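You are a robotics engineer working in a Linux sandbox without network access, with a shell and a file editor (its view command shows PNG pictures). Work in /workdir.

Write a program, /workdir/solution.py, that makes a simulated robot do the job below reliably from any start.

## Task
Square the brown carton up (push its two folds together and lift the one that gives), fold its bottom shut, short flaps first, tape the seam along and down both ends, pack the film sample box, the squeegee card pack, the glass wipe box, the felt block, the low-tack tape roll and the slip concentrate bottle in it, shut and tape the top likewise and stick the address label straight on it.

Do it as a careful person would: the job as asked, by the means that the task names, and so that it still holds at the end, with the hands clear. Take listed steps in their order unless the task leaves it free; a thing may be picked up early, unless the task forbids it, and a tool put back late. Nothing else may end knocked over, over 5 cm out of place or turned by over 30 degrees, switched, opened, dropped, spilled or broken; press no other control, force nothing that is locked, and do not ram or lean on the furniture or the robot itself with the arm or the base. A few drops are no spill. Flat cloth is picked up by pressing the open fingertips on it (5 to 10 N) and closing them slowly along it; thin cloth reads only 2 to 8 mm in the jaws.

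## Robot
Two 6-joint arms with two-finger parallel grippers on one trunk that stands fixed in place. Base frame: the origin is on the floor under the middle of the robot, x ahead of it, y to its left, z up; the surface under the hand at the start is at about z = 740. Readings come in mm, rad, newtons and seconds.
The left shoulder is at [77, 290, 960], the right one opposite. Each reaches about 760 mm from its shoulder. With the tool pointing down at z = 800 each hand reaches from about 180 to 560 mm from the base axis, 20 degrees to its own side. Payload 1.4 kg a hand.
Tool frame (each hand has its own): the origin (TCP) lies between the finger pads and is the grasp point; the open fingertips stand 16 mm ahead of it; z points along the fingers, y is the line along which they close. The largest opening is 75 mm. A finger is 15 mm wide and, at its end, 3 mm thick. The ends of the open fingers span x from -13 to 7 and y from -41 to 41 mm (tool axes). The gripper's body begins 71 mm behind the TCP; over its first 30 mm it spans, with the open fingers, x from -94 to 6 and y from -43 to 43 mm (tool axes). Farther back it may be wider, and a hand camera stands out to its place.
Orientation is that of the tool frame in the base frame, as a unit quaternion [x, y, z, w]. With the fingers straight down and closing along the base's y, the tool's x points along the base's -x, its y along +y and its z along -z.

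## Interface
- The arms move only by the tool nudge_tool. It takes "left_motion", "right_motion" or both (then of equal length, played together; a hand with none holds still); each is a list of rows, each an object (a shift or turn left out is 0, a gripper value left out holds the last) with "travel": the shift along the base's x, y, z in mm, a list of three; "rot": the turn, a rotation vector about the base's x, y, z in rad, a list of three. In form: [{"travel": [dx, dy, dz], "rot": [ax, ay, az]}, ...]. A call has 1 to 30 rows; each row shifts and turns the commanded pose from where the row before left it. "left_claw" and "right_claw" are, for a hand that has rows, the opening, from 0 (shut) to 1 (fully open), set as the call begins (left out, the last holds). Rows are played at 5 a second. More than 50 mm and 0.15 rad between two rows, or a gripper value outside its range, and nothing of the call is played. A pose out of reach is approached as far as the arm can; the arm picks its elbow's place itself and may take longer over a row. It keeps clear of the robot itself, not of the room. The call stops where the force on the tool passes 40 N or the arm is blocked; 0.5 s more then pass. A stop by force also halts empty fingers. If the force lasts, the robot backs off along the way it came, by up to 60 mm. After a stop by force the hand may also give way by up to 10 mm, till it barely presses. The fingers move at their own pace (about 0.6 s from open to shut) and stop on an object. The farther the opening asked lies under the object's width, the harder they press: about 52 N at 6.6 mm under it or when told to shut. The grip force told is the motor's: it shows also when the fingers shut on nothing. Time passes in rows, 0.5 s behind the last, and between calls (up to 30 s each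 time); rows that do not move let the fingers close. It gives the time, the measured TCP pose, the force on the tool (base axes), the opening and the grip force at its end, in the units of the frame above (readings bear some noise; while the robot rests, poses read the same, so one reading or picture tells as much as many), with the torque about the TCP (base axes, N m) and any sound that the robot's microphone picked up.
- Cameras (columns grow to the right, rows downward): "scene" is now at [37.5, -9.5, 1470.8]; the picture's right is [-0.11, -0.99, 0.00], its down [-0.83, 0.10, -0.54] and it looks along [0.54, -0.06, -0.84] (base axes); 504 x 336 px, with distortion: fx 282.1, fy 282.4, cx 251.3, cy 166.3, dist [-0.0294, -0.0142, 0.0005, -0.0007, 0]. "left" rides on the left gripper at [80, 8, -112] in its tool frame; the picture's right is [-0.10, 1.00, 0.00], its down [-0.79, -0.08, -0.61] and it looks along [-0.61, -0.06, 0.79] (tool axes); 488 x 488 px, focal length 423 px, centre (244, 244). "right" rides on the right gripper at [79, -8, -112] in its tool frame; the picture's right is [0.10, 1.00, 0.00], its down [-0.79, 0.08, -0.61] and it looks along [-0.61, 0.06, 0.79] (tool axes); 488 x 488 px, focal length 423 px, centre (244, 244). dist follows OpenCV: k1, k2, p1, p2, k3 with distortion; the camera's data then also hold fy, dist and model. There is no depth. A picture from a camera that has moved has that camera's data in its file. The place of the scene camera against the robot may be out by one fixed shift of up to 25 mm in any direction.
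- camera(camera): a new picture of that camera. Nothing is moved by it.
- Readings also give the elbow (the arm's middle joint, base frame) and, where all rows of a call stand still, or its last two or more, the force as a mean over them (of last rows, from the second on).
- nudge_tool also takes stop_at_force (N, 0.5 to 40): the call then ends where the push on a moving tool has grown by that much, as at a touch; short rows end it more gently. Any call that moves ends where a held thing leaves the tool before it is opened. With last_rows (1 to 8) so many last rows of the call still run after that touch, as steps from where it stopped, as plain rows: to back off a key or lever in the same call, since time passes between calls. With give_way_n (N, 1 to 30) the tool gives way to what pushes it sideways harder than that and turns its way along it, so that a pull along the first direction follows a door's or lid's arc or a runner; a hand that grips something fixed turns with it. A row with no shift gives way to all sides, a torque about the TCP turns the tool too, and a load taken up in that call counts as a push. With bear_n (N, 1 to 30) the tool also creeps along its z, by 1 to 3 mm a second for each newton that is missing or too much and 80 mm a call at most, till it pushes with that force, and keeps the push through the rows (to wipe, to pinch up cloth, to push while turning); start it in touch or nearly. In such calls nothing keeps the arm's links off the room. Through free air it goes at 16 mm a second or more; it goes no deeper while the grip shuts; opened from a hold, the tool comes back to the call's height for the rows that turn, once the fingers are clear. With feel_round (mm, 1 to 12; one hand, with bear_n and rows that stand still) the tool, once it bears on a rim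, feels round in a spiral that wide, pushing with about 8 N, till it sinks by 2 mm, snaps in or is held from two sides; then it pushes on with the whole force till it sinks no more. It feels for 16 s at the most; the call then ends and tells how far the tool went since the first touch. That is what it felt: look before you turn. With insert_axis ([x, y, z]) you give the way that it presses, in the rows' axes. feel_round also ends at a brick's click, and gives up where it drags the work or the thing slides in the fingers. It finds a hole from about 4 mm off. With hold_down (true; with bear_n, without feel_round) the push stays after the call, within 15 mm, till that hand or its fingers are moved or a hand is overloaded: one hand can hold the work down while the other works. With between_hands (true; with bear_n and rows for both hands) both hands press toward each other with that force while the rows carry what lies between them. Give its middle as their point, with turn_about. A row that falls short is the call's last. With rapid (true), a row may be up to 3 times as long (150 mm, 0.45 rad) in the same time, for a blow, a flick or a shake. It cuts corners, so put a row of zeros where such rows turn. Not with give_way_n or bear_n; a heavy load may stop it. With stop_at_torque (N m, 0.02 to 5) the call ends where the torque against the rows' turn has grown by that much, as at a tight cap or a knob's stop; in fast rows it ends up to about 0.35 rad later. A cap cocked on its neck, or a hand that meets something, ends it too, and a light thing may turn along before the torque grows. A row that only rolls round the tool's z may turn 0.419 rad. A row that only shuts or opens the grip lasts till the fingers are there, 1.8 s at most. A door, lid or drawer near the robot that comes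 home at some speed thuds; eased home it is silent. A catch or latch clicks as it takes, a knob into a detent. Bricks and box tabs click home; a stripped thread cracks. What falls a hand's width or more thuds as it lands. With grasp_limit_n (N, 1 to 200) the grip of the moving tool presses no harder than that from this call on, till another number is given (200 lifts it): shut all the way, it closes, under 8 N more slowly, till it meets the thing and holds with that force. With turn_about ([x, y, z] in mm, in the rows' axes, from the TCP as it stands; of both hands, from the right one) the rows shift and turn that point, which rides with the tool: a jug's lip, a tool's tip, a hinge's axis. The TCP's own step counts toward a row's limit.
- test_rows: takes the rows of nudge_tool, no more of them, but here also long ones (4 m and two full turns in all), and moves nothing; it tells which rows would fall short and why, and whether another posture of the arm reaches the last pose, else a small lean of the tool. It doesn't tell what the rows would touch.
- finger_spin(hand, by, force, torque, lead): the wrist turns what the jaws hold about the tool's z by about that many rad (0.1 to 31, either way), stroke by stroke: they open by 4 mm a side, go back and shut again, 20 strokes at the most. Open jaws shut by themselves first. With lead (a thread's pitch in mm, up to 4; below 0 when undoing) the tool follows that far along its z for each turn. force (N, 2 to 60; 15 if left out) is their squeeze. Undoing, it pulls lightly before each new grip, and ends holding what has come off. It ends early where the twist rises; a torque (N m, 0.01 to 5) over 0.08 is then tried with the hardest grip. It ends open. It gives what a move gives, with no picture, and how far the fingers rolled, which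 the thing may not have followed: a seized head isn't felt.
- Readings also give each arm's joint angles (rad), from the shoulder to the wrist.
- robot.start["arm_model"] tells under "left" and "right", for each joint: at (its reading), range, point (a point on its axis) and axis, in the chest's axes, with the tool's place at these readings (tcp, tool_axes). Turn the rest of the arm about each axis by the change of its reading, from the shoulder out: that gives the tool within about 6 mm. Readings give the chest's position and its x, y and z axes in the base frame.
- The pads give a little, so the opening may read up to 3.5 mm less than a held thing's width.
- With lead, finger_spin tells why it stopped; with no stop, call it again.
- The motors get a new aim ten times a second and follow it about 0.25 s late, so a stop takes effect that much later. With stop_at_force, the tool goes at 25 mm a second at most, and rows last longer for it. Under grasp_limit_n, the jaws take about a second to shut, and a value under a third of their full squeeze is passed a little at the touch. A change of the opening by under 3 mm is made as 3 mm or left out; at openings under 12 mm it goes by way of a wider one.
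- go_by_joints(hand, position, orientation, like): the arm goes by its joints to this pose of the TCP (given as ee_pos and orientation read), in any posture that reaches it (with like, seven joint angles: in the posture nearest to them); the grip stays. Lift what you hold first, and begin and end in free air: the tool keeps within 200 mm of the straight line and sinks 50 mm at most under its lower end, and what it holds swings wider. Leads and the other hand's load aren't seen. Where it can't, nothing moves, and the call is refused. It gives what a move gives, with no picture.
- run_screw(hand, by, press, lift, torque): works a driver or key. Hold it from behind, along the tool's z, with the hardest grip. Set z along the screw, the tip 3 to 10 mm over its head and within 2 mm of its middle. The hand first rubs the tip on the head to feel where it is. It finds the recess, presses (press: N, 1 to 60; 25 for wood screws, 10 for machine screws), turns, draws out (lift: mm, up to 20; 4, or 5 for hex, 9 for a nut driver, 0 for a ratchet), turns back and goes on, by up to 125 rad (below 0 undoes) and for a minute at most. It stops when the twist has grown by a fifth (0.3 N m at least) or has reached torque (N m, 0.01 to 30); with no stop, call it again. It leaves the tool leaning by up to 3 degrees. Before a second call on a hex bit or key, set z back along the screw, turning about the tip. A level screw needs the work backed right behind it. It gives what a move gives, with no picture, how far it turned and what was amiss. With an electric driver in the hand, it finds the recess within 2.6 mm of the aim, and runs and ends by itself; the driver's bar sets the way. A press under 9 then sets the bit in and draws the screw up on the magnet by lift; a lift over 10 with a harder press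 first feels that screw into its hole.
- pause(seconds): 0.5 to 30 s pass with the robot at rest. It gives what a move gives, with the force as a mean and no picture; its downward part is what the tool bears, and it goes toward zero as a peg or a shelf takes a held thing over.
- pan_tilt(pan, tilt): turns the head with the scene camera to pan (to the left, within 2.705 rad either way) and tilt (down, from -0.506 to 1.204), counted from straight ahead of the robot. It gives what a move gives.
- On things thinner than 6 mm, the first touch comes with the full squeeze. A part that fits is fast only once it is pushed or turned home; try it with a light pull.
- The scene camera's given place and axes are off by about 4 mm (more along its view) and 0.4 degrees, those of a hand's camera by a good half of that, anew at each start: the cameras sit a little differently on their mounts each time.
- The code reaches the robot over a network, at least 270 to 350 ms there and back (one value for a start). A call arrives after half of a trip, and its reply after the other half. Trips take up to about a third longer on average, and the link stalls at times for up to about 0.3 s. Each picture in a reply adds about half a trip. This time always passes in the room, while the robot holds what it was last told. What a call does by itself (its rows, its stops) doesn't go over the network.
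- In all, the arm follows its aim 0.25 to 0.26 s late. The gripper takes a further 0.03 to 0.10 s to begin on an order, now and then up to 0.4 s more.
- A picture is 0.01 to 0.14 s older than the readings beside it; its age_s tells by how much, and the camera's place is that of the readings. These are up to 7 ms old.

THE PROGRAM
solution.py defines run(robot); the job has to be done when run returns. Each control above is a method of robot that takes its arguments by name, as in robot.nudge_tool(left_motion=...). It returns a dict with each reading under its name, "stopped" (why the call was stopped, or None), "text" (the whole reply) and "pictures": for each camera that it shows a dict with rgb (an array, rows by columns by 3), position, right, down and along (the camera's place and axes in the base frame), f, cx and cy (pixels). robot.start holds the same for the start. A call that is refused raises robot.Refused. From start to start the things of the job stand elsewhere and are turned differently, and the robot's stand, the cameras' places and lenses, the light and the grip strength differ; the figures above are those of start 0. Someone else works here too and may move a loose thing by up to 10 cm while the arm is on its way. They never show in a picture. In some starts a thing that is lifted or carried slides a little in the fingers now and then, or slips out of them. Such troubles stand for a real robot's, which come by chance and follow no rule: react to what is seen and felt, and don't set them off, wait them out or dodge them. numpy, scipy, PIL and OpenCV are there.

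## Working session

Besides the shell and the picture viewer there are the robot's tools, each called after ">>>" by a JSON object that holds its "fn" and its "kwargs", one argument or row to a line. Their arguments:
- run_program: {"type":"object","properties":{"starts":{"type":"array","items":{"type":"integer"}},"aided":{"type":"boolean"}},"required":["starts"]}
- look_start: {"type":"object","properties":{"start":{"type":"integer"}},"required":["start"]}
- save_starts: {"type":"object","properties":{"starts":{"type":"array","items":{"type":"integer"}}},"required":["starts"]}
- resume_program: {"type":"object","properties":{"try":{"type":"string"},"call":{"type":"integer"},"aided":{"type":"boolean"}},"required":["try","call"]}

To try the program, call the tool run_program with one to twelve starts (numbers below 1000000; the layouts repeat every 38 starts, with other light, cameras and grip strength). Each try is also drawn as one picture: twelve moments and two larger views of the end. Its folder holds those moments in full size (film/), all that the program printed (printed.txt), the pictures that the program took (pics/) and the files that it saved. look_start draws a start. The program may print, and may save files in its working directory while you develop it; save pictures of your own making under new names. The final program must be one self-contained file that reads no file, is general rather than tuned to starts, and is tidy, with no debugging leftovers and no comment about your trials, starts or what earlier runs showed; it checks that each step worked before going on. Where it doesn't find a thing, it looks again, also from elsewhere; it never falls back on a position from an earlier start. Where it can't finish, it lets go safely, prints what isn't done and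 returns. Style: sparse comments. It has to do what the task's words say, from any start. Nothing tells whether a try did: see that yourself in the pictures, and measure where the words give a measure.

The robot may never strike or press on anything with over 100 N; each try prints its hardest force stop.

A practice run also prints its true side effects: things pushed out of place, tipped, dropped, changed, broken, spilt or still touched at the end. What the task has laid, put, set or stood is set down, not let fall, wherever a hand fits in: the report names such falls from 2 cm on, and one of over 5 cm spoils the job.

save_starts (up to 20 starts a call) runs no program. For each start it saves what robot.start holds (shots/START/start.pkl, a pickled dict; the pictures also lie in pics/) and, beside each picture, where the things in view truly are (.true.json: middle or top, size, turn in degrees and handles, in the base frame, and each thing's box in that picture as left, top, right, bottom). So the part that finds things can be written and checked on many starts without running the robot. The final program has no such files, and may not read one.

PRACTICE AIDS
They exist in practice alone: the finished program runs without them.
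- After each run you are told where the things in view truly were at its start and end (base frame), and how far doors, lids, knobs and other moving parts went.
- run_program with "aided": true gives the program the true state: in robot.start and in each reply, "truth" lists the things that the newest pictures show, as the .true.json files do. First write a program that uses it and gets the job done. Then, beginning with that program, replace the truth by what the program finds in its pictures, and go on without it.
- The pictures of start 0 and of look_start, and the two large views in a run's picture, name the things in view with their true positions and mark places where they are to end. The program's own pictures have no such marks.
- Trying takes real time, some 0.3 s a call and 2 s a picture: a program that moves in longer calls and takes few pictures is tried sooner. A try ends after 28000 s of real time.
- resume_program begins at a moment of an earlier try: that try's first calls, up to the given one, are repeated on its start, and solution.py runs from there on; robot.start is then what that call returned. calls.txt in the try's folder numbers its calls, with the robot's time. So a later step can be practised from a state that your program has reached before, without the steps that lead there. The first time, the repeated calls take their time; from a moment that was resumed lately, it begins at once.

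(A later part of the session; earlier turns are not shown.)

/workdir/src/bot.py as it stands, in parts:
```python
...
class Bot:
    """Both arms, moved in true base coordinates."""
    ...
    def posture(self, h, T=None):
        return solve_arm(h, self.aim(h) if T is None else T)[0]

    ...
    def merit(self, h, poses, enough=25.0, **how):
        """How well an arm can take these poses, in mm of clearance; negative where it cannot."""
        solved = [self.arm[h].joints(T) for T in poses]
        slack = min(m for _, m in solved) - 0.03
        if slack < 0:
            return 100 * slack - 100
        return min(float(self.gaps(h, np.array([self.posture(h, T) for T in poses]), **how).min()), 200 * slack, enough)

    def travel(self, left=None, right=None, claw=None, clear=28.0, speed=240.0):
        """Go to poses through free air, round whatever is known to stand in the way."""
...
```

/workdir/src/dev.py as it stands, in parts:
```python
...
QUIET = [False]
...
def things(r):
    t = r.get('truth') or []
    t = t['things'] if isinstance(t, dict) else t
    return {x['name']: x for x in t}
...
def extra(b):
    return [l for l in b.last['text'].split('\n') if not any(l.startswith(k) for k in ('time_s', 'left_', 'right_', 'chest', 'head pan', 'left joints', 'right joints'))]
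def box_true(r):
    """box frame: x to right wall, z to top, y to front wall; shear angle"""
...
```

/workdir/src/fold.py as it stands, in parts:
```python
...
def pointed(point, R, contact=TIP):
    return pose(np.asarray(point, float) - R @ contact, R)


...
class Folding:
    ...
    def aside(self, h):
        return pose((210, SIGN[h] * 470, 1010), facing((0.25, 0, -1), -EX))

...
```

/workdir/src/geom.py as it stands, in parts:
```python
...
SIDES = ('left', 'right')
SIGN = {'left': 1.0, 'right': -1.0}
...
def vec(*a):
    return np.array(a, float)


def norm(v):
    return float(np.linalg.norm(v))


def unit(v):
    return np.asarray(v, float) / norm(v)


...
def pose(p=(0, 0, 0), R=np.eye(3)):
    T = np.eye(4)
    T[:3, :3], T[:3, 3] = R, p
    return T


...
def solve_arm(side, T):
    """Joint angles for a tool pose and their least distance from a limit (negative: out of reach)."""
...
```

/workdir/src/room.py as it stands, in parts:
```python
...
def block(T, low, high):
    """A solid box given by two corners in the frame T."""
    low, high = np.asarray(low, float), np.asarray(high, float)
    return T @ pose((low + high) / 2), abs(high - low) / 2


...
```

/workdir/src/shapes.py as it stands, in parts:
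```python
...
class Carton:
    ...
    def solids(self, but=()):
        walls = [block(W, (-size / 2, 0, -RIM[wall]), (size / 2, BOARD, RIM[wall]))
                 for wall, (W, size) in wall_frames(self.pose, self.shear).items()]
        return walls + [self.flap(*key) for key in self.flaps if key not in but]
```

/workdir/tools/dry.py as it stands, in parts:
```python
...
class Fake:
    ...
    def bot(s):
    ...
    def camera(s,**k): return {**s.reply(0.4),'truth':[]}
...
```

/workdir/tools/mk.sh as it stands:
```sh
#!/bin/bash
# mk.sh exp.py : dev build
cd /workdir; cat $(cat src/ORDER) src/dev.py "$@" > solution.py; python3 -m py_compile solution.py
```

```bash
cd /workdir; cat > src/sight.py <<'E'


# ---------------------------------------------------------------- looking

def camera_mount(h):
    s = SIGN[h]
    x, z = unit((-0.10 * s, 1, 0)), unit((-0.61, -0.06 * s, 0.79))
    x = unit(x - z * (x @ z))
    return pose((80, 8 * s, -112), np.column_stack([x, np.cross(z, x), z]))


def peering(h, target, R, distance):
    """The tool pose with axes R from which the hand's camera sees a target above the fingers."""
    mount = camera_mount(h)
    return pointed(target, R, mount[:3, 3] + distance * unit(mount[:3, :3] @ (0, -0.2, 1)))


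class Looking:
    def varied_poses(self, h, target, count):
        """Poses that show a target to the hand's camera, with the joints set as differently as may be."""
        b, rng = self.bot, np.random.default_rng(0)
        poses = [peering(h, target, R, rng.uniform(340, 440)) for R in Rotation.random(2500, rng).as_matrix()
                 if R[2, 2] < 0.1 and (R @ camera_mount(h)[:3, :3] @ (0, -0.2, 1))[2] < -0.62]
        poses = [T for T in poses if solve_arm(h, T)[1] > 0.2 and b.merit(h, [T], 40) > 33]
        Q = np.array([b.posture(h, T) for T in poses]) * (2, 1.5, 1.5, 1, 1, 0.7)
        chosen = [int(np.argmin(np.linalg.norm(Q - Q.mean(0), axis=1)))]
        while len(chosen) < min(count, len(Q)):
            chosen.append(int(np.argmax(np.linalg.norm(Q[:, None] - Q[chosen], axis=2).min(1))))
        here = b.posture(h) * (2, 1.5, 1.5, 1, 1, 0.7)
        while chosen:
            k = min(chosen, key=lambda k: norm(Q[k] - here))
            chosen.remove(k)
            here = Q[k]
            yield poses[k]
E
echo " src/sight.py" >> src/ORDER
cat > exp/n1.py <<'E'
class J(Folding, Looking): pass
def run(robot):
    fake=type(robot).__name__=='Fake'; QUIET[0]=True
    j=J(); j.bot=b=robot.bot() if fake else Bot(robot); b.solids.clear()
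    b.solids['low']=[block(np.eye(4),(200,-700,700),(900,700,815))]
    b.solids['poster']=[block(np.eye(4),(700,-450,740),(950,450,1010))]
    b.travel(left=j.aside('left'),right=j.aside('right'),claw={'left':75,'right':75})
    out=[]; T={}
    def shot(c):
        if fake: return
        r=robot.camera(camera=c); T.update(things(r))
        out.append(dict(cam=c,pic=r['pictures'][c],last={k:v for k,v in b.last.items() if k not in('pictures','truth')},way={h:b.arm[h].way for h in SIDES},truth=things(r)))
    for pan,tilt in ((0.5,0.95),(-0.5,0.95),(0,1.0)):
        if not fake: b.last=robot.pan_tilt(pan=pan,tilt=tilt)
        shot('scene')
    if fake: c=vec(*map(float,sys.argv[2:4]),745)
    else:
        C,_=box_true({'truth':list(T.values())}); c=C[:3,3]
    for h in SIDES:
        n=0
        for P in j.varied_poses(h,c,12):
            try: s=b.travel(**{h:P})
            except Trouble as e: print(e); continue
            if s: print(h,s,extra(b))
            shot(h); n+=1
        b.travel(**{h:j.aside(h)}); print(h,n,end=' ')
    if not fake: pickle.dump(out,open('survey.pkl','wb'))
E
tools/mk.sh exp/n1.py; for p in "445 -40" "330 -100" "510 -200" "500 60" "345 -190"; do python3 tools/dry.py start $p; done
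```

```text
left 12 right 12 dry: 28 calls, 87 s sim, 1.0 s cpu
left 12 right 12 dry: 28 calls, 83 s sim, 0.9 s cpu
left 12 right 12 dry: 29 calls, 92 s sim, 0.9 s cpu
left 12 right 12 dry: 27 calls, 78 s sim, 0.9 s cpu
left 12 right 12 dry: 27 calls, 77 s sim, 1.0 s cpu
```

```bash
cd /workdir; python3 - <<'E'
s=open('exp/n1.py').read()
s=s.replace("    for h in SIDES:\n        n=0","    b.solids['poster']=[block(np.eye(4),(min(700,c[0]+240),-450,740),(950,450,1010))]\n    for h in SIDES:\n        n=0")
open('exp/n1.py','w').write(s)
E
tools/mk.sh exp/n1.py; for p in "330 -100" "345 -190"; do python3 tools/dry.py start $p; done
```

```text
left 12 right 12 dry: 28 calls, 83 s sim, 0.8 s cpu
left 12 right 12 dry: 27 calls, 78 s sim, 0.9 s cpu
```

>>> {"fn": "run_program", "kwargs": {
  "starts": [0,1,3,4,5,6,7,8,9,10,11,12],
  "aided": true
}}

```text
start 0: the program ran to its end; ended at 106 s after 57 calls; force stops 0; side effects: none; picture: runs/055_start0/film.png
truly, at the start (base frame, mm): brown carton middle [445.0, -115.0, 742.0], turned -90.0 degrees; film sample box middle [670.0, 211.0, 758.0], turned -158.0 degrees; brown carton inside top [400.0, -115.0, 818.0], turned -90.0 degrees; squeegee card pack middle [492.0, 97.0, 749.0], turned -65.0 degrees; glass wipe box middle [366.0, 216.0, 754.0], turned -145.0 degrees; felt block middle [645.0, -32.0, 752.0], turned -114.0 degrees; low-tack tape roll middle [477.0, 298.0, 749.0], turned -98.0 degrees; slip concentrate bottle middle [394.0, 91.0, 775.0], turned 23.0 degrees; address label middle [630.0, -435.0, 815.0], turned -90.0 degrees; brown carton front bottom flap middle [356.0, -115.0, 742.0], turned to 0.0 degrees (shut 90.0, open 0.0); brown carton left bottom flap middle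 [360.0, -80.0, 748.0], turned to 0.0 degrees (shut 90.0, open 0.0); brown carton back bottom flap middle [356.0, -265.0, 751.0], turned to 0.0 degrees (shut 90.0, open 0.0); brown carton left wall middle [445.0, -80.0, 748.0], turned to 2.0 degrees (shut 90.0, open 0.0); brown carton back wall middle [445.0, -265.0, 751.0], turned to 178.0 degrees (shut 90.0, open 0.0); brown carton left top flap middle [530.0, -80.0, 748.0], turned to 0.0 degrees (shut 90.0, open 0.0); brown carton front top flap middle [534.0, -115.0, 742.0], turned to 0.0 degrees (shut 90.0, open 0.0)
truly, at the end (base frame, mm): brown carton middle [445.0, -115.0, 742.0], turned -90.0 degrees; film sample box middle [670.0, 211.0, 758.0], turned -158.0 degrees; brown carton inside top [400.0, -115.0, 818.0], turned -90.0 degrees; squeegee card pack middle [492.0, 97.0, 749.0], turned -65.0 degrees; glass wipe box middle [366.0, 216.0, 754.0], turned -145.0 degrees; felt block middle [645.0, -32.0, 752.0], turned -114.0 degrees; low-tack tape roll middle [477.0, 298.0, 749.0], turned -98.0 degrees; slip concentrate bottle middle [394.0, 91.0, 775.0], turned 23.0 degrees; address label middle [630.0, -435.0, 815.0], turned -90.0 degrees; brown carton right bottom flap middle [360.0, -300.0, 744.0], turned to -0.0 degrees (shut 90.0, open 0.0); brown carton back bottom flap middle [356.0, -265.0, 751.0], turned to 0.0 degrees (shut 90.0, open 0.0); red tape gun middle [469.0, -546.0, 769.0], turned 2.0 degrees; brown carton right wall middle [445.0, -300.0, 744.0], turned to 2.0 degrees (shut 90.0, open 0.0); brown carton back wall middle [445.0, -265.0, 751.0], turned to 178.0 degrees (shut 90.0, open 0.0); brown carton right top flap middle [530.0, -300.0, 744.0], turned to -0.0 degrees (shut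 90.0, open 0.0)
truly, parts that move: brown carton front bottom flap turns from 90 (shut) to 0 (open) degrees: 0 at the start, 0 to 0 on the way, 0 at the end; brown carton left bottom flap turns from 90 (shut) to 0 (open) degrees: 0 at the start, 0 to 0 on the way, 0 at the end; brown carton back bottom flap turns from 90 (shut) to 0 (open) degrees: 0 at the start, 0 to 0 on the way, 0 at the end; brown carton left wall turns from 90 (shut) to 0 (open) degrees: 2 at the start, 2 to 2 on the way, 2 at the end; brown carton back wall turns from 90 (shut) to 0 (open) degrees: 178 at the start, 178 to 178 on the way, 178 at the end; brown carton left top flap turns from 90 (shut) to 0 (open) degrees: 0 at the start, 0 to 0 on the way, 0 at the end; brown carton front top flap turns from 90 (shut) to 0 (open) degrees: 0 at the start, 0 to 0 on the way, 0 at the end; brown carton back top flap turns from 90 (shut) to 0 (open) degrees: 0 at the start, 0 to 0 on the way, 0 at the end
left 12 right 12

start 1: the program crashed; ended at 10 s after 7 calls; force stops 0; side effects: none; picture: runs/055_start1/film.png
truly, at the start (base frame, mm): brown carton middle [495.0, 35.0, 742.0], turned -90.0 degrees; film sample box middle [597.0, 294.0, 758.0], turned -22.0 degrees; brown carton inside top [450.0, 35.0, 818.0], turned -90.0 degrees; squeegee card pack middle [457.0, 437.0, 749.0], turned -140.0 degrees; glass wipe box middle [420.0, 238.0, 754.0], turned 15.0 degrees; felt block middle [608.0, 197.0, 752.0], turned 95.0 degrees; low-tack tape roll middle [727.0, 193.0, 749.0], turned 43.0 degrees; slip concentrate bottle middle [573.0, 390.0, 775.0], turned 152.0 degrees; brown carton back bottom flap middle [406.0, -115.0, 751.0], turned to 0.0 degrees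 (shut 90.0, open 0.0); brown carton front bottom flap middle [406.0, 35.0, 742.0], turned to 0.0 degrees (shut 90.0, open 0.0); brown carton left bottom flap middle [410.0, 70.0, 748.0], turned to 0.0 degrees (shut 90.0, open 0.0); brown carton back wall middle [495.0, -115.0, 751.0], turned to 178.0 degrees (shut 90.0, open 0.0); brown carton left wall middle [495.0, 70.0, 748.0], turned to 2.0 degrees (shut 90.0, open 0.0); brown carton back top flap middle [584.0, -115.0, 751.0], turned to 0.0 degrees (shut 90.0, open 0.0); brown carton front top flap middle [584.0, 35.0, 742.0], turned to 0.0 degrees (shut 90.0, open 0.0); brown carton left top flap middle [580.0, 70.0, 748.0], turned to 0.0 degrees (shut 90.0, open 0.0)
truly, at the end (base frame, mm): brown carton middle [495.0, 35.0, 742.0], turned -90.0 degrees; film sample box middle [597.0, 294.0, 758.0], turned -22.0 degrees; brown carton inside top [450.0, 35.0, 818.0], turned -90.0 degrees; squeegee card pack middle [457.0, 437.0, 749.0], turned -140.0 degrees; glass wipe box middle [420.0, 238.0, 754.0], turned 15.0 degrees; felt block middle [608.0, 197.0, 752.0], turned 95.0 degrees; low-tack tape roll middle [727.0, 193.0, 749.0], turned 43.0 degrees; slip concentrate bottle middle [573.0, 390.0, 775.0], turned 152.0 degrees; address label middle [680.0, -285.0, 815.0], turned -90.0 degrees; red tape gun middle [519.0, -396.0, 769.0], turned 2.0 degrees
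truly, parts that move: brown carton back bottom flap turns from 90 (shut) to 0 (open) degrees: 0 at the start, 0 to 0 on the way, 0 at the end; brown carton front bottom flap turns from 90 (shut) to 0 (open) degrees: 0 at the start, 0 to 0 on the way, 0 at the end; brown carton left bottom flap turns from 90 (shut) to 0 (open) degrees: 0 at the start, 0 to 0 on the way, 0 at the end; brown carton back wall turns from 90 (shut) to 0 (open) degrees: 178 at the start, 178 to 178 on the way, 178 at the end; brown carton left wall turns from 90 (shut) to 0 (open) degrees: 2 at the start, 2 to 2 on the way, 2 at the end; brown carton back top flap turns from 90 (shut) to 0 (open) degrees: 0 at the start, 0 to 0 on the way, 0 at the end; brown carton front top flap turns from 90 (shut) to 0 (open) degrees: 0 at the start, 0 to 0 on the way, 0 at the end; brown carton left top flap turns from 90 (shut) to 0 (open) degrees: 0 at the start, 0 to 0 on the way, 0 at the end
Traceback (most recent call last):
  File "solution.py", line 1607, in run
    C,_=box_true({'truth':list(T.values())}); c=C[:3,3]
                                                ~^^^^^^
TypeError: 'NoneType' object is not subscriptable

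start 3: the program crashed; ended at 11 s after 7 calls; force stops 0; side effects: none; picture: runs/055_start3/film.png
truly, at the start (base frame, mm): film sample box middle [553.0, 242.0, 758.0], turned 75.0 degrees; brown carton inside top [449.0, 1.0, 818.0], turned -96.0 degrees; squeegee card pack middle [699.0, 427.0, 749.0], turned 20.0 degrees; glass wipe box middle [424.0, 176.0, 754.0], turned -72.0 degrees; felt block middle [541.0, 425.0, 752.0], turned 23.0 degrees; low-tack tape roll middle [647.0, 230.0, 749.0], turned 164.0 degrees; slip concentrate bottle middle [445.0, 307.0, 775.0], turned -88.0 degrees; address label middle [784.0, -308.0, 815.0], turned -99.0 degrees; brown carton front bottom flap middle [405.0, 5.0, 742.0], turned to 0.0 degrees (shut 90.0, open 0.0); brown carton left bottom flap middle [412.0, 40.0, 748.0], turned to 0.0 degrees (shut 90.0, open 0.0); brown carton back bottom flap middle [389.0, -144.0, 751.0], turned to 0.0 degrees (shut 90.0, open 0.0); brown carton left wall middle [497.0, 31.0, 748.0], turned to 2.0 degrees (shut 90.0, open 0.0); brown carton back wall middle [478.0, -153.0, 751.0], turned to 178.0 degrees (shut 90.0, open 0.0); brown carton left top flap middle [581.0, 22.0, 748.0], turned to 0.0 degrees (shut 90.0, open 0.0); brown carton front top flap middle [582.0, -13.0, 742.0], turned to 0.0 degrees (shut 90.0, open 0.0); brown carton back top flap middle [566.0, -162.0, 751.0], turned to 0.0 degrees (shut 90.0, open 0.0)
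truly, at the end (base frame, mm): film sample box middle [553.0, 242.0, 758.0], turned 75.0 degrees; brown carton inside top [449.0, 1.0, 818.0], turned -96.0 degrees; squeegee card pack middle [699.0, 427.0, 749.0], turned 20.0 degrees; glass wipe box middle [424.0, 176.0, 754.0], turned -72.0 degrees; felt block middle [541.0, 425.0, 752.0], turned 23.0 degrees; low-tack tape roll middle [647.0, 230.0, 749.0], turned 164.0 degrees; slip concentrate bottle middle [445.0, 307.0, 775.0], turned -88.0 degrees; address label middle [784.0, -308.0, 815.0], turned -99.0 degrees; brown carton right bottom flap middle [390.0, -179.0, 744.0], turned to -0.0 degrees (shut 90.0, open 0.0)
truly, parts that move: brown carton front bottom flap turns from 90 (shut) to 0 (open) degrees: 0 at the start, 0 to 0 on the way, 0 at the end; brown carton left bottom flap turns from 90 (shut) to 0 (open) degrees: 0 at the start, 0 to 0 on the way, 0 at the end; brown carton back bottom flap turns from 90 (shut) to 0 (open) degrees: 0 at the start, 0 to 0 on the way, 0 at the end; brown carton left wall turns from 90 (shut) to 0 (open) degrees: 2 at the start, 2 to 2 on the way, 2 at the end; brown carton back wall turns from 90 (shut) to 0 (open) degrees: 178 at the start, 178 to 178 on the way, 178 at the end; brown carton left top flap turns from 90 (shut) to 0 (open) degrees: 0 at the start, 0 to 0 on the way, 0 at the end; brown carton front top flap turns from 90 (shut) to 0 (open) degrees: 0 at the start, 0 to 0 on the way, 0 at the end; brown carton back top flap turns from 90 (shut) to 0 (open) degrees: 0 at the start, 0 to 0 on the way, 0 at the end
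Traceback (most recent call last):
  File "solution.py", line 1607, in run
    C,_=box_true({'truth':list(T.values())}); c=C[:3,3]
                                                ~^^^^^^
TypeError: 'NoneType' object is not subscriptable

start 4: the program ran to its end; ended at 97 s after 57 calls; force stops 0; side effects: none; picture: runs/055_start4/film.png
truly, at the start (base frame, mm): film sample box middle [682.0, 218.0, 758.0], turned 11.0 degrees; brown carton inside top [446.0, -83.0, 818.0], turned -112.0 degrees; squeegee card pack middle [639.0, 43.0, 749.0], turned -116.0 degrees; glass wipe box middle [459.0, 336.0, 754.0], turned 40.0 degrees; felt block middle [412.0, 164.0, 752.0], turned 161.0 degrees; low-tack tape roll middle [530.0, 143.0, 749.0], turned 161.0 degrees; slip concentrate bottle middle [583.0, 304.0, 775.0], turned 172.0 degrees; address label middle [630.0, -385.0, 815.0], turned -90.0 degrees; brown carton back bottom flap middle [349.0, -205.0, 751.0], turned to 0.0 degrees (shut 90.0, open 0.0); brown carton front bottom flap middle [405.0, -66.0, 742.0], turned to 0.0 degrees (shut 90.0, open 0.0); brown carton left bottom flap middle [422.0, -35.0, 748.0], turned to 0.0 degrees (shut 90.0, open 0.0); brown carton back wall middle [431.0, -239.0, 751.0], turned to 178.0 degrees (shut 90.0, open 0.0); brown carton left wall middle [501.0, -67.0, 748.0], turned to 2.0 degrees (shut 90.0, open 0.0); brown carton back top flap middle [514.0, -272.0, 751.0], turned to 0.0 degrees (shut 90.0, open 0.0); brown carton front top flap middle [570.0, -133.0, 742.0], turned to 0.0 degrees (shut 90.0, open 0.0); brown carton left top flap middle [579.0, -99.0, 748.0], turned to 0.0 degrees (shut 90.0, open 0.0)
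truly, at the end (base frame, mm): brown carton middle [488.0, -100.0, 742.0], turned -112.0 degrees; film sample box middle [682.0, 218.0, 758.0], turned 11.0 degrees; brown carton inside top [446.0, -83.0, 818.0], turned -112.0 degrees; squeegee card pack middle [639.0, 43.0, 749.0], turned -116.0 degrees; glass wipe box middle [459.0, 336.0, 754.0], turned 40.0 degrees; felt block middle [412.0, 164.0, 752.0], turned 161.0 degrees; low-tack tape roll middle [530.0, 143.0, 749.0], turned 161.0 degrees; slip concentrate bottle middle [583.0, 304.0, 775.0], turned 172.0 degrees; address label middle [630.0, -385.0, 815.0], turned -90.0 degrees; red tape gun middle [469.0, -496.0, 769.0], turned 2.0 degrees; brown carton right bottom flap middle [340.0, -239.0, 744.0], turned to -0.0 degrees (shut 90.0, open 0.0); brown carton right wall middle [418.0, -271.0, 744.0], turned to 2.0 degrees (shut 90.0, open 0.0); brown carton back bottom flap middle [349.0, -205.0, 751.0], turned to 0.0 degrees (shut 90.0, open 0.0); brown carton back wall middle [431.0, -239.0, 751.0], turned to 178.0 degrees (shut 90.0, open 0.0); brown carton right top flap middle [497.0, -303.0, 744.0], turned to -0.0 degrees (shut 90.0, open 0.0)
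truly, parts that move: brown carton back bottom flap turns from 90 (shut) to 0 (open) degrees: 0 at the start, 0 to 0 on the way, 0 at the end; brown carton front bottom flap turns from 90 (shut) to 0 (open) degrees: 0 at the start, 0 to 0 on the way, 0 at the end; brown carton left bottom flap turns from 90 (shut) to 0 (open) degrees: 0 at the start, 0 to 0 on the way, 0 at the end; brown carton back wall turns from 90 (shut) to 0 (open) degrees: 178 at the start, 178 to 178 on the way, 178 at the end; brown carton left wall turns from 90 (shut) to 0 (open) degrees: 2 at the start, 2 to 2 on the way, 2 at the end; brown carton back top flap turns from 90 (shut) to 0 (open) degrees: 0 at the start, 0 to 0 on the way, 0 at the end; brown carton front top flap turns from 90 (shut) to 0 (open) degrees: 0 at the start, 0 to 0 on the way, 0 at the end; brown carton left top flap turns from 90 (shut) to 0 (open) degrees: 0 at the start, 0 to 0 on the way, 0 at the end
left 12    >> [79.8] right hand out of reach, approached as far as the arm can: row 9 (row 9: the arm would meet the robot's body; short by 7.0 mm and 0.14 rad)
right out of reach ["right hand out of reach, approached as far as the arm can: row 9 (row 9: the arm would meet the robot's body; short by 7.0 mm and 0.14 rad)"]
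   >> [81.5] right hand out of reach, approached as far as the arm can: row 1 (row 1: the arm would meet the robot's body; short by 9.0 mm and 0.14 rad)
right out of reach ["right hand out of reach, approached as far as the arm can: row 1 (row 1: the arm would meet the robot's body; short by 9.0 mm and 0.14 rad)"]
   >> [83.2] right hand out of reach, approached as far as the arm can: row 1 (row 1: the arm would meet the robot's body; short by 5.0 mm and 0.14 rad)
right out of reach ["right hand out of reach, approached as far as the arm can: row 1 (row 1: the arm would meet the robot's body; short by 5.0 mm and 0.14 rad)"]
   >> [84.9] right hand out of reach, approached as far as the arm can: row 1 (row 1: the arm would meet the robot's body; short by 4.0 mm and 0.14 rad)
right out of reach ["right hand out of reach, approached as far as the arm can: row 1 (row 1: the arm would meet the robot's body; short by 4.0 mm and 0.14 rad)"]
right 12

start 5: the program ran to its end; ended at 104 s after 57 calls; force stops 0; side effects: none; picture: runs/055_start5/film.png
truly, at the start (base frame, mm): brown carton middle [345.0, -65.0, 742.0], turned -90.0 degrees; film sample box middle [461.0, 288.0, 758.0], turned -123.0 degrees; brown carton inside top [300.0, -65.0, 818.0], turned -90.0 degrees; squeegee card pack middle [600.0, 233.0, 749.0], turned 119.0 degrees; glass wipe box middle [242.0, 185.0, 754.0], turned -163.0 degrees; felt block middle [354.0, 253.0, 752.0], turned 131.0 degrees; low-tack tape roll middle [409.0, 97.0, 749.0], turned 161.0 degrees; slip concentrate bottle middle [243.0, 292.0, 775.0], turned -102.0 degrees; address label middle [530.0, -385.0, 815.0], turned -90.0 degrees; brown carton left wall middle [345.0, -30.0, 748.0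], turned to 2.0 degrees (shut 90.0, open 0.0); brown carton back wall middle [345.0, -215.0, 751.0], turned to 178.0 degrees (shut 90.0, open 0.0); brown carton front bottom flap middle [256.0, -65.0, 742.0], turned to 0.0 degrees (shut 90.0, open 0.0); brown carton left bottom flap middle [260.0, -30.0, 748.0], turned to 0.0 degrees (shut 90.0, open 0.0); brown carton back bottom flap middle [256.0, -215.0, 751.0], turned to 0.0 degrees (shut 90.0, open 0.0); brown carton front top flap middle [434.0, -65.0, 742.0], turned to 0.0 degrees (shut 90.0, open 0.0); brown carton left top flap middle [430.0, -30.0, 748.0], turned to 0.0 degrees (shut 90.0, open 0.0)
truly, at the end (base frame, mm): film sample box middle [461.0, 288.0, 758.0], turned -123.0 degrees; brown carton inside top [300.0, -65.0, 818.0], turned -90.0 degrees; squeegee card pack middle [600.0, 233.0, 749.0], turned 119.0 degrees; glass wipe box middle [242.0, 185.0, 754.0], turned -163.0 degrees; felt block middle [354.0, 253.0, 752.0], turned 131.0 degrees; low-tack tape roll middle [409.0, 97.0, 749.0], turned 161.0 degrees; slip concentrate bottle middle [243.0, 292.0, 775.0], turned -102.0 degrees; address label middle [530.0, -385.0, 815.0], turned -90.0 degrees; red tape gun middle [369.0, -496.0, 769.0], turned 2.0 degrees; brown carton right bottom flap middle [260.0, -250.0, 744.0], turned to -0.0 degrees (shut 90.0, open 0.0); brown carton back bottom flap middle [256.0, -215.0, 751.0], turned to 0.0 degrees (shut 90.0, open 0.0); brown carton right wall middle [345.0, -250.0, 744.0], turned to 2.0 degrees (shut 90.0, open 0.0); brown carton back wall middle [345.0, -215.0, 751.0], turned to 178.0 degrees (shut 90.0, open 0.0); brown carton right top flap middle [430.0, -250.0, 744.0], turned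 to -0.0 degrees (shut 90.0, open 0.0); brown carton back top flap middle [434.0, -215.0, 751.0], turned to 0.0 degrees (shut 90.0, open 0.0); label feeder middle [556.0, -385.0, 777.0], turned -90.0 degrees
truly, parts that move: brown carton left wall turns from 90 (shut) to 0 (open) degrees: 2 at the start, 2 to 2 on the way, 2 at the end; brown carton back wall turns from 90 (shut) to 0 (open) degrees: 178 at the start, 178 to 178 on the way, 178 at the end; brown carton front bottom flap turns from 90 (shut) to 0 (open) degrees: 0 at the start, 0 to 0 on the way, 0 at the end; brown carton left bottom flap turns from 90 (shut) to 0 (open) degrees: 0 at the start, 0 to 0 on the way, 0 at the end; brown carton back bottom flap turns from 90 (shut) to 0 (open) degrees: 0 at the start, 0 to 0 on the way, 0 at the end; brown carton front top flap turns from 90 (shut) to 0 (open) degrees: 0 at the start, 0 to 0 on the way, 0 at the end; brown carton left top flap turns from 90 (shut) to 0 (open) degrees: 0 at the start, 0 to 0 on the way, 0 at the end; brown carton back top flap turns from 90 (shut) to 0 (open) degrees: 0 at the start, 0 to 0 on the way, 0 at the end
left 12    >> [98.3] right hand out of reach, approached as far as the arm can: row 17 (row 17: the arm would meet the robot's body; short by 5.0 mm and 0.14 rad)
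right out of reach ["right hand out of reach, approached as far as the arm can: row 17 (row 17: the arm would meet the robot's body; short by 5.0 mm and 0.14 rad)"]
   >> [100.1] right hand out of reach, approached as far as the arm can: row 1 (row 1: the arm would meet the robot's body; short by 5.0 mm and 0.14 rad)
right out of reach ["right hand out of reach, approached as far as the arm can: row 1 (row 1: the arm would meet the robot's body; short by 5.0 mm and 0.14 rad)"]
right 12

start 6: the program ran to its end; ended at 101 s after 58 calls; force stops 0; side effects: none; picture: runs/055_start6/film.png
truly, at the start (base frame, mm): brown carton middle [381.0, -24.0, 742.0], turned -109.0 degrees; film sample box middle [420.0, 435.0, 758.0], turned 107.0 degrees; brown carton inside top [339.0, -9.0, 818.0], turned -109.0 degrees; squeegee card pack middle [454.0, 217.0, 749.0], turned -155.0 degrees; glass wipe box middle [263.0, 162.0, 754.0], turned -83.0 degrees; felt block middle [235.0, 289.0, 752.0], turned -136.0 degrees; low-tack tape roll middle [604.0, 267.0, 749.0], turned -85.0 degrees; slip concentrate bottle middle [501.0, 311.0, 775.0], turned -6.0 degrees; address label middle [545.0, -377.0, 815.0], turned -93.0 degrees; brown carton back bottom flap middle [248.0, -136.0, 751.0], turned to 0.0 degrees (shut 90.0, open 0.0); brown carton front bottom flap middle [297.0, 5.0, 742.0], turned to 0.0 degrees (shut 90.0, open 0.0); brown carton back wall middle [332.0, -165.0, 751.0], turned to 178.0 degrees (shut 90.0, open 0.0); brown carton left bottom flap middle [312.0, 37.0, 748.0], turned to 0.0 degrees (shut 90.0, open 0.0); brown carton left wall middle [392.0, 9.0, 748.0], turned to 2.0 degrees (shut 90.0, open 0.0); brown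 carton back top flap middle [415.0, -195.0, 751.0], turned to 0.0 degrees (shut 90.0, open 0.0); brown carton front top flap middle [465.0, -53.0, 742.0], turned to 0.0 degrees (shut 90.0, open 0.0)
truly, at the end (base frame, mm): brown carton middle [381.0, -24.0, 742.0], turned -109.0 degrees; film sample box middle [420.0, 435.0, 758.0], turned 107.0 degrees; brown carton inside top [339.0, -9.0, 818.0], turned -109.0 degrees; squeegee card pack middle [454.0, 217.0, 749.0], turned -155.0 degrees; glass wipe box middle [263.0, 162.0, 754.0], turned -83.0 degrees; felt block middle [235.0, 289.0, 752.0], turned -136.0 degrees; low-tack tape roll middle [604.0, 267.0, 749.0], turned -85.0 degrees; slip concentrate bottle middle [501.0, 311.0, 775.0], turned -6.0 degrees; address label middle [545.0, -377.0, 815.0], turned -93.0 degrees; red tape gun middle [345.0, -375.0, 769.0], turned 1.0 degrees; brown carton right wall middle [320.0, -199.0, 744.0], turned to 2.0 degrees (shut 90.0, open 0.0); brown carton right top flap middle [400.0, -227.0, 744.0], turned to -0.0 degrees (shut 90.0, open 0.0); brown carton back wall middle [332.0, -165.0, 751.0], turned to 178.0 degrees (shut 90.0, open 0.0); brown carton back bottom flap middle [248.0, -136.0, 751.0], turned to 0.0 degrees (shut 90.0, open 0.0); brown carton back top flap middle [415.0, -195.0, 751.0], turned to 0.0 degrees (shut 90.0, open 0.0); label feeder middle [571.0, -378.0, 777.0], turned -93.0 degrees
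truly, parts that move: brown carton back bottom flap turns from 90 (shut) to 0 (open) degrees: 0 at the start, 0 to 0 on the way, 0 at the end; brown carton front bottom flap turns from 90 (shut) to 0 (open) degrees: 0 at the start, 0 to 0 on the way, 0 at the end; brown carton back wall turns from 90 (shut) to 0 (open) degrees: 178 at the start, 178 to 178 on the way, 178 at the end; brown carton left bottom flap turns from 90 (shut) to 0 (open) degrees: 0 at the start, 0 to 0 on the way, 0 at the end; brown carton left wall turns from 90 (shut) to 0 (open) degrees: 2 at the start, 2 to 2 on the way, 2 at the end; brown carton back top flap turns from 90 (shut) to 0 (open) degrees: 0 at the start, 0 to 0 on the way, 0 at the end; brown carton front top flap turns from 90 (shut) to 0 (open) degrees: 0 at the start, 0 to 0 on the way, 0 at the end; brown carton left top flap turns from 90 (shut) to 0 (open) degrees: 0 at the start, 0 to 0 on the way, 0 at the end
left 12 right 12

start 7: the program ran to its end; ended at 93 s after 57 calls; force stops 0; side effects: none; picture: runs/055_start7/film.png
truly, at the start (base frame, mm): brown carton middle [345.0, -115.0, 742.0], turned -90.0 degrees; film sample box middle [547.0, -60.0, 758.0], turned 67.0 degrees; brown carton inside top [300.0, -115.0, 818.0], turned -90.0 degrees; squeegee card pack middle [472.0, 118.0, 749.0], turned -122.0 degrees; glass wipe box middle [488.0, 256.0, 754.0], turned 115.0 degrees; felt block middle [412.0, 291.0, 752.0], turned -76.0 degrees; low-tack tape roll middle [578.0, 72.0, 749.0], turned -121.0 degrees; slip concentrate bottle middle [252.0, 143.0, 775.0], turned 88.0 degrees; address label middle [530.0, -435.0, 815.0], turned -90.0 degrees; brown carton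 back wall middle [345.0, -265.0, 751.0], turned to 178.0 degrees (shut 90.0, open 0.0); brown carton back bottom flap middle [256.0, -265.0, 751.0], turned to 0.0 degrees (shut 90.0, open 0.0); brown carton back top flap middle [434.0, -265.0, 751.0], turned to 0.0 degrees (shut 90.0, open 0.0); brown carton left wall middle [345.0, -80.0, 748.0], turned to 2.0 degrees (shut 90.0, open 0.0); brown carton front bottom flap middle [256.0, -115.0, 742.0], turned to 0.0 degrees (shut 90.0, open 0.0); brown carton front top flap middle [434.0, -115.0, 742.0], turned to 0.0 degrees (shut 90.0, open 0.0); brown carton left bottom flap middle [260.0, -80.0, 748.0], turned to 0.0 degrees (shut 90.0, open 0.0)
truly, at the end (base frame, mm): brown carton middle [345.0, -115.0, 742.0], turned -90.0 degrees; film sample box middle [547.0, -60.0, 758.0], turned 67.0 degrees; brown carton inside top [300.0, -115.0, 818.0], turned -90.0 degrees; squeegee card pack middle [472.0, 118.0, 749.0], turned -122.0 degrees; glass wipe box middle [488.0, 256.0, 754.0], turned 115.0 degrees; felt block middle [412.0, 291.0, 752.0], turned -76.0 degrees; low-tack tape roll middle [578.0, 72.0, 749.0], turned -121.0 degrees; slip concentrate bottle middle [252.0, 143.0, 775.0], turned 88.0 degrees; address label middle [530.0, -435.0, 815.0], turned -90.0 degrees; red tape gun middle [369.0, -546.0, 769.0], turned 2.0 degrees; brown carton right bottom flap middle [260.0, -300.0, 744.0], turned to -0.0 degrees (shut 90.0, open 0.0); brown carton back bottom flap middle [256.0, -265.0, 751.0], turned to 0.0 degrees (shut 90.0, open 0.0); brown carton right wall middle [345.0, -300.0, 744.0], turned to 2.0 degrees (shut 90.0, open 0.0); brown carton back wall middle [345.0, -265.0, 751.0], turned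 to 178.0 degrees (shut 90.0, open 0.0); brown carton right top flap middle [430.0, -300.0, 744.0], turned to -0.0 degrees (shut 90.0, open 0.0); brown carton back top flap middle [434.0, -265.0, 751.0], turned to 0.0 degrees (shut 90.0, open 0.0)
truly, parts that move: brown carton back wall turns from 90 (shut) to 0 (open) degrees: 178 at the start, 178 to 178 on the way, 178 at the end; brown carton back bottom flap turns from 90 (shut) to 0 (open) degrees: 0 at the start, 0 to 0 on the way, 0 at the end; brown carton back top flap turns from 90 (shut) to 0 (open) degrees: 0 at the start, 0 to 0 on the way, 0 at the end; brown carton left wall turns from 90 (shut) to 0 (open) degrees: 2 at the start, 2 to 2 on the way, 2 at the end; brown carton front bottom flap turns from 90 (shut) to 0 (open) degrees: 0 at the start, 0 to 0 on the way, 0 at the end; brown carton front top flap turns from 90 (shut) to 0 (open) degrees: 0 at the start, 0 to 0 on the way, 0 at the end; brown carton left bottom flap turns from 90 (shut) to 0 (open) degrees: 0 at the start, 0 to 0 on the way, 0 at the end; brown carton left top flap turns from 90 (shut) to 0 (open) degrees: 0 at the start, 0 to 0 on the way, 0 at the end
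left 12    >> [89.7] right hand out of reach, approached as far as the arm can: row 6 (row 6: the arm would meet the robot's body; short by 8.0 mm and 0.122 rad)
right out of reach ["right hand out of reach, approached as far as the arm can: row 6 (row 6: the arm would meet the robot's body; short by 8.0 mm and 0.122 rad)"]
right 12

start 8: the program ran to its end; ended at 99 s after 57 calls; force stops 0; side effects: none; picture: runs/055_start8/film.png
truly, at the start (base frame, mm): brown carton middle [370.0, -112.0, 742.0], turned -72.0 degrees; film sample box middle [557.0, 32.0, 758.0], turned 88.0 degrees; brown carton inside top [328.0, -126.0, 818.0], turned -72.0 degrees; squeegee card pack middle [367.0, 118.0, 749.0], turned -147.0 degrees; glass wipe box middle [407.0, 377.0, 754.0], turned -82.0 degrees; felt block middle [247.0, 121.0, 752.0], turned 76.0 degrees; low-tack tape roll middle [508.0, 342.0, 749.0], turned 143.0 degrees; slip concentrate bottle middle [451.0, 223.0, 775.0], turned 7.0 degrees; address label middle [637.0, -379.0, 815.0], turned -86.0 degrees; brown carton left bottom flap middle [278.0, -106.0, 748.0], turned to 0.0 degrees (shut 90.0, open 0.0); brown carton left wall middle [359.0, -79.0, 748.0], turned to 2.0 degrees (shut 90.0, open 0.0); brown carton front bottom flap middle [286.0, -140.0, 742.0], turned to 0.0 degrees (shut 90.0, open 0.0); brown carton left top flap middle [439.0, -52.0, 748.0], turned to 0.0 degrees (shut 90.0, open 0.0); brown carton front top flap middle [454.0, -84.0, 742.0], turned to 0.0 degrees (shut 90.0, open 0.0); brown carton back bottom flap middle [333.0, -283.0, 751.0], turned to 0.0 degrees (shut 90.0, open 0.0); brown carton back wall middle [417.0, -255.0, 751.0],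 turned to 178.0 degrees (shut 90.0, open 0.0)
truly, at the end (base frame, mm): brown carton middle [370.0, -112.0, 742.0], turned -72.0 degrees; film sample box middle [557.0, 32.0, 758.0], turned 88.0 degrees; brown carton inside top [328.0, -126.0, 818.0], turned -72.0 degrees; squeegee card pack middle [367.0, 118.0, 749.0], turned -147.0 degrees; glass wipe box middle [407.0, 377.0, 754.0], turned -82.0 degrees; felt block middle [247.0, 121.0, 752.0], turned 76.0 degrees; low-tack tape roll middle [508.0, 342.0, 749.0], turned 143.0 degrees; slip concentrate bottle middle [451.0, 223.0, 775.0], turned 7.0 degrees; address label middle [637.0, -379.0, 815.0], turned -86.0 degrees; brown carton back bottom flap middle [333.0, -283.0, 751.0], turned to 0.0 degrees (shut 90.0, open 0.0); brown carton front bottom flap middle [286.0, -140.0, 742.0], turned to 0.0 degrees (shut 90.0, open 0.0); brown carton right bottom flap middle [348.0, -315.0, 744.0], turned to -0.0 degrees (shut 90.0, open 0.0); brown carton left bottom flap middle [278.0, -106.0, 748.0], turned to 0.0 degrees (shut 90.0, open 0.0); brown carton back wall middle [417.0, -255.0, 751.0], turned to 178.0 degrees (shut 90.0, open 0.0); brown carton left wall middle [359.0, -79.0, 748.0], turned to 2.0 degrees (shut 90.0, open 0.0); brown carton back top flap middle [501.0, -227.0, 751.0], turned to 0.0 degrees (shut 90.0, open 0.0)
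truly, parts that move: brown carton left bottom flap turns from 90 (shut) to 0 (open) degrees: 0 at the start, 0 to 0 on the way, 0 at the end; brown carton left wall turns from 90 (shut) to 0 (open) degrees: 2 at the start, 2 to 2 on the way, 2 at the end; brown carton front bottom flap turns from 90 (shut) to 0 (open) degrees: 0 at the start, 0 to 0 on the way, 0 at the end; brown carton left top flap turns from 90 (shut) to 0 (open) degrees: 0 at the start, 0 to 0 on the way, 0 at the end; brown carton front top flap turns from 90 (shut) to 0 (open) degrees: 0 at the start, 0 to 0 on the way, 0 at the end; brown carton back bottom flap turns from 90 (shut) to 0 (open) degrees: 0 at the start, 0 to 0 on the way, 0 at the end; brown carton back wall turns from 90 (shut) to 0 (open) degrees: 178 at the start, 178 to 178 on the way, 178 at the end; brown carton back top flap turns from 90 (shut) to 0 (open) degrees: 0 at the start, 0 to 0 on the way, 0 at the end
left 12    >> [95.1] right hand out of reach, approached as far as the arm can: row 15 (row 15: the arm would meet the robot's body; short by 3.0 mm and 0.087 rad)
right out of reach ["right hand out of reach, approached as far as the arm can: row 15 (row 15: the arm would meet the robot's body; short by 3.0 mm and 0.087 rad)"]
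   >> [96.9] right hand out of reach, approached as far as the arm can: row 1 (row 1: the arm would meet the robot's body; short by 2.0 mm and 0.07 rad)
right out of reach ["right hand out of reach, approached as far as the arm can: row 1 (row 1: the arm would meet the robot's body; short by 2.0 mm and 0.07 rad)"]
   >> [98.5] right hand out of reach, approached as far as the arm can: row 1 (row 1: the arm would meet the robot's body; short by 39.0 mm and 0.105 rad)
right 12

start 9: the program ran to its end; ended at 103 s after 57 calls; force stops 0; side effects: none; picture: runs/055_start9/film.png
truly, at the start (base frame, mm): brown carton middle [389.0, 17.0, 742.0], turned -87.0 degrees; film sample box middle [627.0, 327.0, 758.0], turned -156.0 degrees; brown carton inside top [345.0, 15.0, 818.0], turned -87.0 degrees; squeegee card pack middle [662.0, 149.0, 749.0], turned -43.0 degrees; glass wipe box middle [522.0, 210.0, 754.0], turned 159.0 degrees; felt block middle [424.0, 220.0, 752.0], turned -53.0 degrees; low-tack tape roll middle [331.0, 378.0, 749.0], turned 177.0 degrees; slip concentrate bottle middle [397.0, 301.0, 775.0], turned -20.0 degrees; brown carton front bottom flap middle [300.0, 13.0, 742.0], turned to 0.0 degrees (shut 90.0, open 0.0); brown carton back bottom flap middle [308.0, -137.0, 751.0], turned to 0.0 degrees (shut 90.0, open 0.0); brown carton left bottom flap middle [303.0, 48.0, 748.0], turned to 0.0 degrees (shut 90.0, open 0.0); brown carton back wall middle [396.0, -133.0, 751.0], turned to 178.0 degrees (shut 90.0, open 0.0); brown carton left wall middle [387.0, 52.0, 748.0], turned to 2.0 degrees (shut 90.0, open 0.0); brown carton left top flap middle [472.0, 56.0, 748.0], turned to 0.0 degrees (shut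 90.0, open 0.0); brown carton front top flap middle [478.0, 21.0, 742.0], turned to 0.0 degrees (shut 90.0, open 0.0); brown carton back top flap middle [485.0, -128.0, 751.0], turned to 0.0 degrees (shut 90.0, open 0.0)
truly, at the end (base frame, mm): brown carton middle [389.0, 17.0, 742.0], turned -87.0 degrees; film sample box middle [627.0, 327.0, 758.0], turned -156.0 degrees; brown carton inside top [345.0, 15.0, 818.0], turned -87.0 degrees; squeegee card pack middle [662.0, 149.0, 749.0], turned -43.0 degrees; glass wipe box middle [522.0, 210.0, 754.0], turned 159.0 degrees; felt block middle [424.0, 220.0, 752.0], turned -53.0 degrees; low-tack tape roll middle [331.0, 378.0, 749.0], turned 177.0 degrees; slip concentrate bottle middle [397.0, 301.0, 775.0], turned -20.0 degrees; address label middle [679.0, -313.0, 815.0], turned -91.0 degrees; red tape gun middle [473.0, -306.0, 769.0], turned 3.0 degrees; brown carton right bottom flap middle [313.0, -172.0, 744.0], turned to -0.0 degrees (shut 90.0, open 0.0); brown carton back bottom flap middle [308.0, -137.0, 751.0], turned to 0.0 degrees (shut 90.0, open 0.0); brown carton right wall middle [398.0, -168.0, 744.0], turned to 2.0 degrees (shut 90.0, open 0.0)
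truly, parts that move: brown carton front bottom flap turns from 90 (shut) to 0 (open) degrees: 0 at the start, 0 to 0 on the way, 0 at the end; brown carton back bottom flap turns from 90 (shut) to 0 (open) degrees: 0 at the start, 0 to 0 on the way, 0 at the end; brown carton left bottom flap turns from 90 (shut) to 0 (open) degrees: 0 at the start, 0 to 0 on the way, 0 at the end; brown carton back wall turns from 90 (shut) to 0 (open) degrees: 178 at the start, 178 to 178 on the way, 178 at the end; brown carton left wall turns from 90 (shut) to 0 (open) degrees: 2 at the start, 2 to 2 on the way, 2 at the end; brown carton left top flap turns from 90 (shut) to 0 (open) degrees: 0 at the start, 0 to 0 on the way, 0 at the end; brown carton front top flap turns from 90 (shut) to 0 (open) degrees: 0 at the start, 0 to 0 on the way, 0 at the end; brown carton back top flap turns from 90 (shut) to 0 (open) degrees: 0 at the start, 0 to 0 on the way, 0 at the end
left 12 right 12

start 10: the program ran to its end; ended at 101 s after 58 calls; force stops 0; side effects: none; picture: runs/055_start10/film.png
truly, at the start (base frame, mm): brown carton middle [433.0, 1.0, 742.0], turned -74.0 degrees; film sample box middle [600.0, 257.0, 758.0], turned -63.0 degrees; brown carton inside top [390.0, -11.0, 818.0], turned -74.0 degrees; squeegee card pack middle [448.0, 430.0, 749.0], turned -24.0 degrees; glass wipe box middle [390.0, 210.0, 754.0], turned -166.0 degrees; felt block middle [297.0, 166.0, 752.0], turned 86.0 degrees; low-tack tape roll middle [490.0, 285.0, 749.0], turned 111.0 degrees; slip concentrate bottle middle [629.0, 112.0, 775.0], turned 172.0 degrees; address label middle [560.0, -321.0, 815.0], turned -99.0 degrees; brown carton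 left bottom flap middle [342.0, 12.0, 748.0], turned to 0.0 degrees (shut 90.0, open 0.0); brown carton front bottom flap middle [348.0, -23.0, 742.0], turned to 0.0 degrees (shut 90.0, open 0.0); brown carton back bottom flap middle [388.0, -167.0, 751.0], turned to 0.0 degrees (shut 90.0, open 0.0); brown carton left wall middle [424.0, 35.0, 748.0], turned to 2.0 degrees (shut 90.0, open 0.0); brown carton back wall middle [474.0, -143.0, 751.0], turned to 178.0 degrees (shut 90.0, open 0.0); brown carton left top flap middle [506.0, 58.0, 748.0], turned to 0.0 degrees (shut 90.0, open 0.0); brown carton front top flap middle [519.0, 26.0, 742.0], turned to 0.0 degrees (shut 90.0, open 0.0)
truly, at the end (base frame, mm): brown carton middle [433.0, 1.0, 742.0], turned -74.0 degrees; film sample box middle [600.0, 257.0, 758.0], turned -63.0 degrees; brown carton inside top [390.0, -11.0, 818.0], turned -74.0 degrees; squeegee card pack middle [448.0, 430.0, 749.0], turned -24.0 degrees; glass wipe box middle [390.0, 210.0, 754.0], turned -166.0 degrees; felt block middle [297.0, 166.0, 752.0], turned 86.0 degrees; low-tack tape roll middle [490.0, 285.0, 749.0], turned 111.0 degrees; slip concentrate bottle middle [629.0, 112.0, 775.0], turned 172.0 degrees; address label middle [560.0, -321.0, 815.0], turned -99.0 degrees; red tape gun middle [447.0, -483.0, 769.0], turned 0.0 degrees; brown carton right bottom flap middle [402.0, -200.0, 744.0], turned to -0.0 degrees (shut 90.0, open 0.0); brown carton back bottom flap middle [388.0, -167.0, 751.0], turned to 0.0 degrees (shut 90.0, open 0.0)
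truly, parts that move: brown carton left bottom flap turns from 90 (shut) to 0 (open) degrees: 0 at the start, 0 to 0 on the way, 0 at the end; brown carton front bottom flap turns from 90 (shut) to 0 (open) degrees: 0 at the start, 0 to 0 on the way, 0 at the end; brown carton back bottom flap turns from 90 (shut) to 0 (open) degrees: 0 at the start, 0 to 0 on the way, 0 at the end; brown carton left wall turns from 90 (shut) to 0 (open) degrees: 2 at the start, 2 to 2 on the way, 2 at the end; brown carton back wall turns from 90 (shut) to 0 (open) degrees: 178 at the start, 178 to 178 on the way, 178 at the end; brown carton left top flap turns from 90 (shut) to 0 (open) degrees: 0 at the start, 0 to 0 on the way, 0 at the end; brown carton front top flap turns from 90 (shut) to 0 (open) degrees: 0 at the start, 0 to 0 on the way, 0 at the end; brown carton back top flap turns from 90 (shut) to 0 (open) degrees: 0 at the start, 0 to 0 on the way, 0 at the end
left 12 right 12

start 11: the program ran to its end; ended at 93 s after 57 calls; force stops 0; side effects: none; picture: runs/055_start11/film.png
truly, at the start (base frame, mm): brown carton middle [411.0, -43.0, 742.0], turned -84.0 degrees; film sample box middle [509.0, 253.0, 758.0], turned -175.0 degrees; brown carton inside top [366.0, -48.0, 818.0], turned -84.0 degrees; squeegee card pack middle [288.0, 200.0, 749.0], turned 98.0 degrees; glass wipe box middle [468.0, 378.0, 754.0], turned -30.0 degrees; felt block middle [410.0, 144.0, 752.0], turned -54.0 degrees; low-tack tape roll middle [366.0, 309.0, 749.0], turned 70.0 degrees; slip concentrate bottle middle [607.0, -12.0, 775.0], turned 176.0 degrees; address label middle [610.0, -419.0, 815.0], turned -88.0 degrees; brown carton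 back bottom flap middle [339.0, -202.0, 751.0], turned to 0.0 degrees (shut 90.0, open 0.0); brown carton front bottom flap middle [322.0, -53.0, 742.0], turned to 0.0 degrees (shut 90.0, open 0.0); brown carton left bottom flap middle [322.0, -17.0, 748.0], turned to 0.0 degrees (shut 90.0, open 0.0); brown carton back wall middle [428.0, -192.0, 751.0], turned to 178.0 degrees (shut 90.0, open 0.0); brown carton left wall middle [407.0, -8.0, 748.0], turned to 2.0 degrees (shut 90.0, open 0.0); brown carton back top flap middle [516.0, -181.0, 751.0], turned to 0.0 degrees (shut 90.0, open 0.0); brown carton front top flap middle [499.0, -33.0, 742.0], turned to 0.0 degrees (shut 90.0, open 0.0)
truly, at the end (base frame, mm): film sample box middle [509.0, 253.0, 758.0], turned -175.0 degrees; brown carton inside top [366.0, -48.0, 818.0], turned -84.0 degrees; squeegee card pack middle [288.0, 200.0, 749.0], turned 98.0 degrees; glass wipe box middle [468.0, 378.0, 754.0], turned -30.0 degrees; felt block middle [410.0, 144.0, 752.0], turned -54.0 degrees; low-tack tape roll middle [366.0, 309.0, 749.0], turned 70.0 degrees; slip concentrate bottle middle [607.0, -12.0, 775.0], turned 176.0 degrees; address label middle [610.0, -419.0, 815.0], turned -88.0 degrees; red tape gun middle [411.0, -485.0, 769.0], turned 8.0 degrees; brown carton right bottom flap middle [347.0, -236.0, 744.0], turned to -0.0 degrees (shut 90.0, open 0.0); brown carton back bottom flap middle [339.0, -202.0, 751.0], turned to 0.0 degrees (shut 90.0, open 0.0); brown carton right wall middle [432.0, -227.0, 744.0], turned to 2.0 degrees (shut 90.0, open 0.0); brown carton back wall middle [428.0, -192.0, 751.0], turned to 178.0 degrees (shut 90.0, open 0.0)
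truly, parts that move: brown carton back bottom flap turns from 90 (shut) to 0 (open) degrees: 0 at the start, 0 to 0 on the way, 0 at the end; brown carton front bottom flap turns from 90 (shut) to 0 (open) degrees: 0 at the start, 0 to 0 on the way, 0 at the end; brown carton left bottom flap turns from 90 (shut) to 0 (open) degrees: 0 at the start, 0 to 0 on the way, 0 at the end; brown carton back wall turns from 90 (shut) to 0 (open) degrees: 178 at the start, 178 to 178 on the way, 178 at the end; brown carton left wall turns from 90 (shut) to 0 (open) degrees: 2 at the start, 2 to 2 on the way, 2 at the end; brown carton back top flap turns from 90 (shut) to 0 (open) degrees: 0 at the start, 0 to 0 on the way, 0 at the end; brown carton front top flap turns from 90 (shut) to 0 (open) degrees: 0 at the start, 0 to 0 on the way, 0 at the end; brown carton left top flap turns from 90 (shut) to 0 (open) degrees: 0 at the start, 0 to 0 on the way, 0 at the end
left 12    >> [86.4] right hand out of reach, approached as far as the arm can: row 10 (row 10: the arm would meet the robot's body; short by 5.0 mm and 0.087 rad)
right out of reach ["right hand out of reach, approached as far as the arm can: row 10 (row 10: the arm would meet the robot's body; short by 5.0 mm and 0.087 rad)"]
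   >> [88.0] right hand out of reach, approached as far as the arm can: row 1 (row 1: the arm would meet the robot's body; short by 6.0 mm and 0.122 rad)
right out of reach ["right hand out of reach, approached as far as the arm can: row 1 (row 1: the arm would meet the robot's body; short by 6.0 mm and 0.122 rad)"]
   >> [89.6] right hand out of reach, approached as far as the arm can: row 1 (row 1: the arm would meet the robot's body; short by 12.0 mm and 0.14 rad)
right out of reach ["right hand out of reach, approached as far as the arm can: row 1 (row 1: the arm would meet the robot's body; short by 12.0 mm and 0.14 rad)"]
right 12

start 12: the program ran to its end; ended at 95 s after 57 calls; force stops 0; side effects: none; picture: runs/055_start12/film.png
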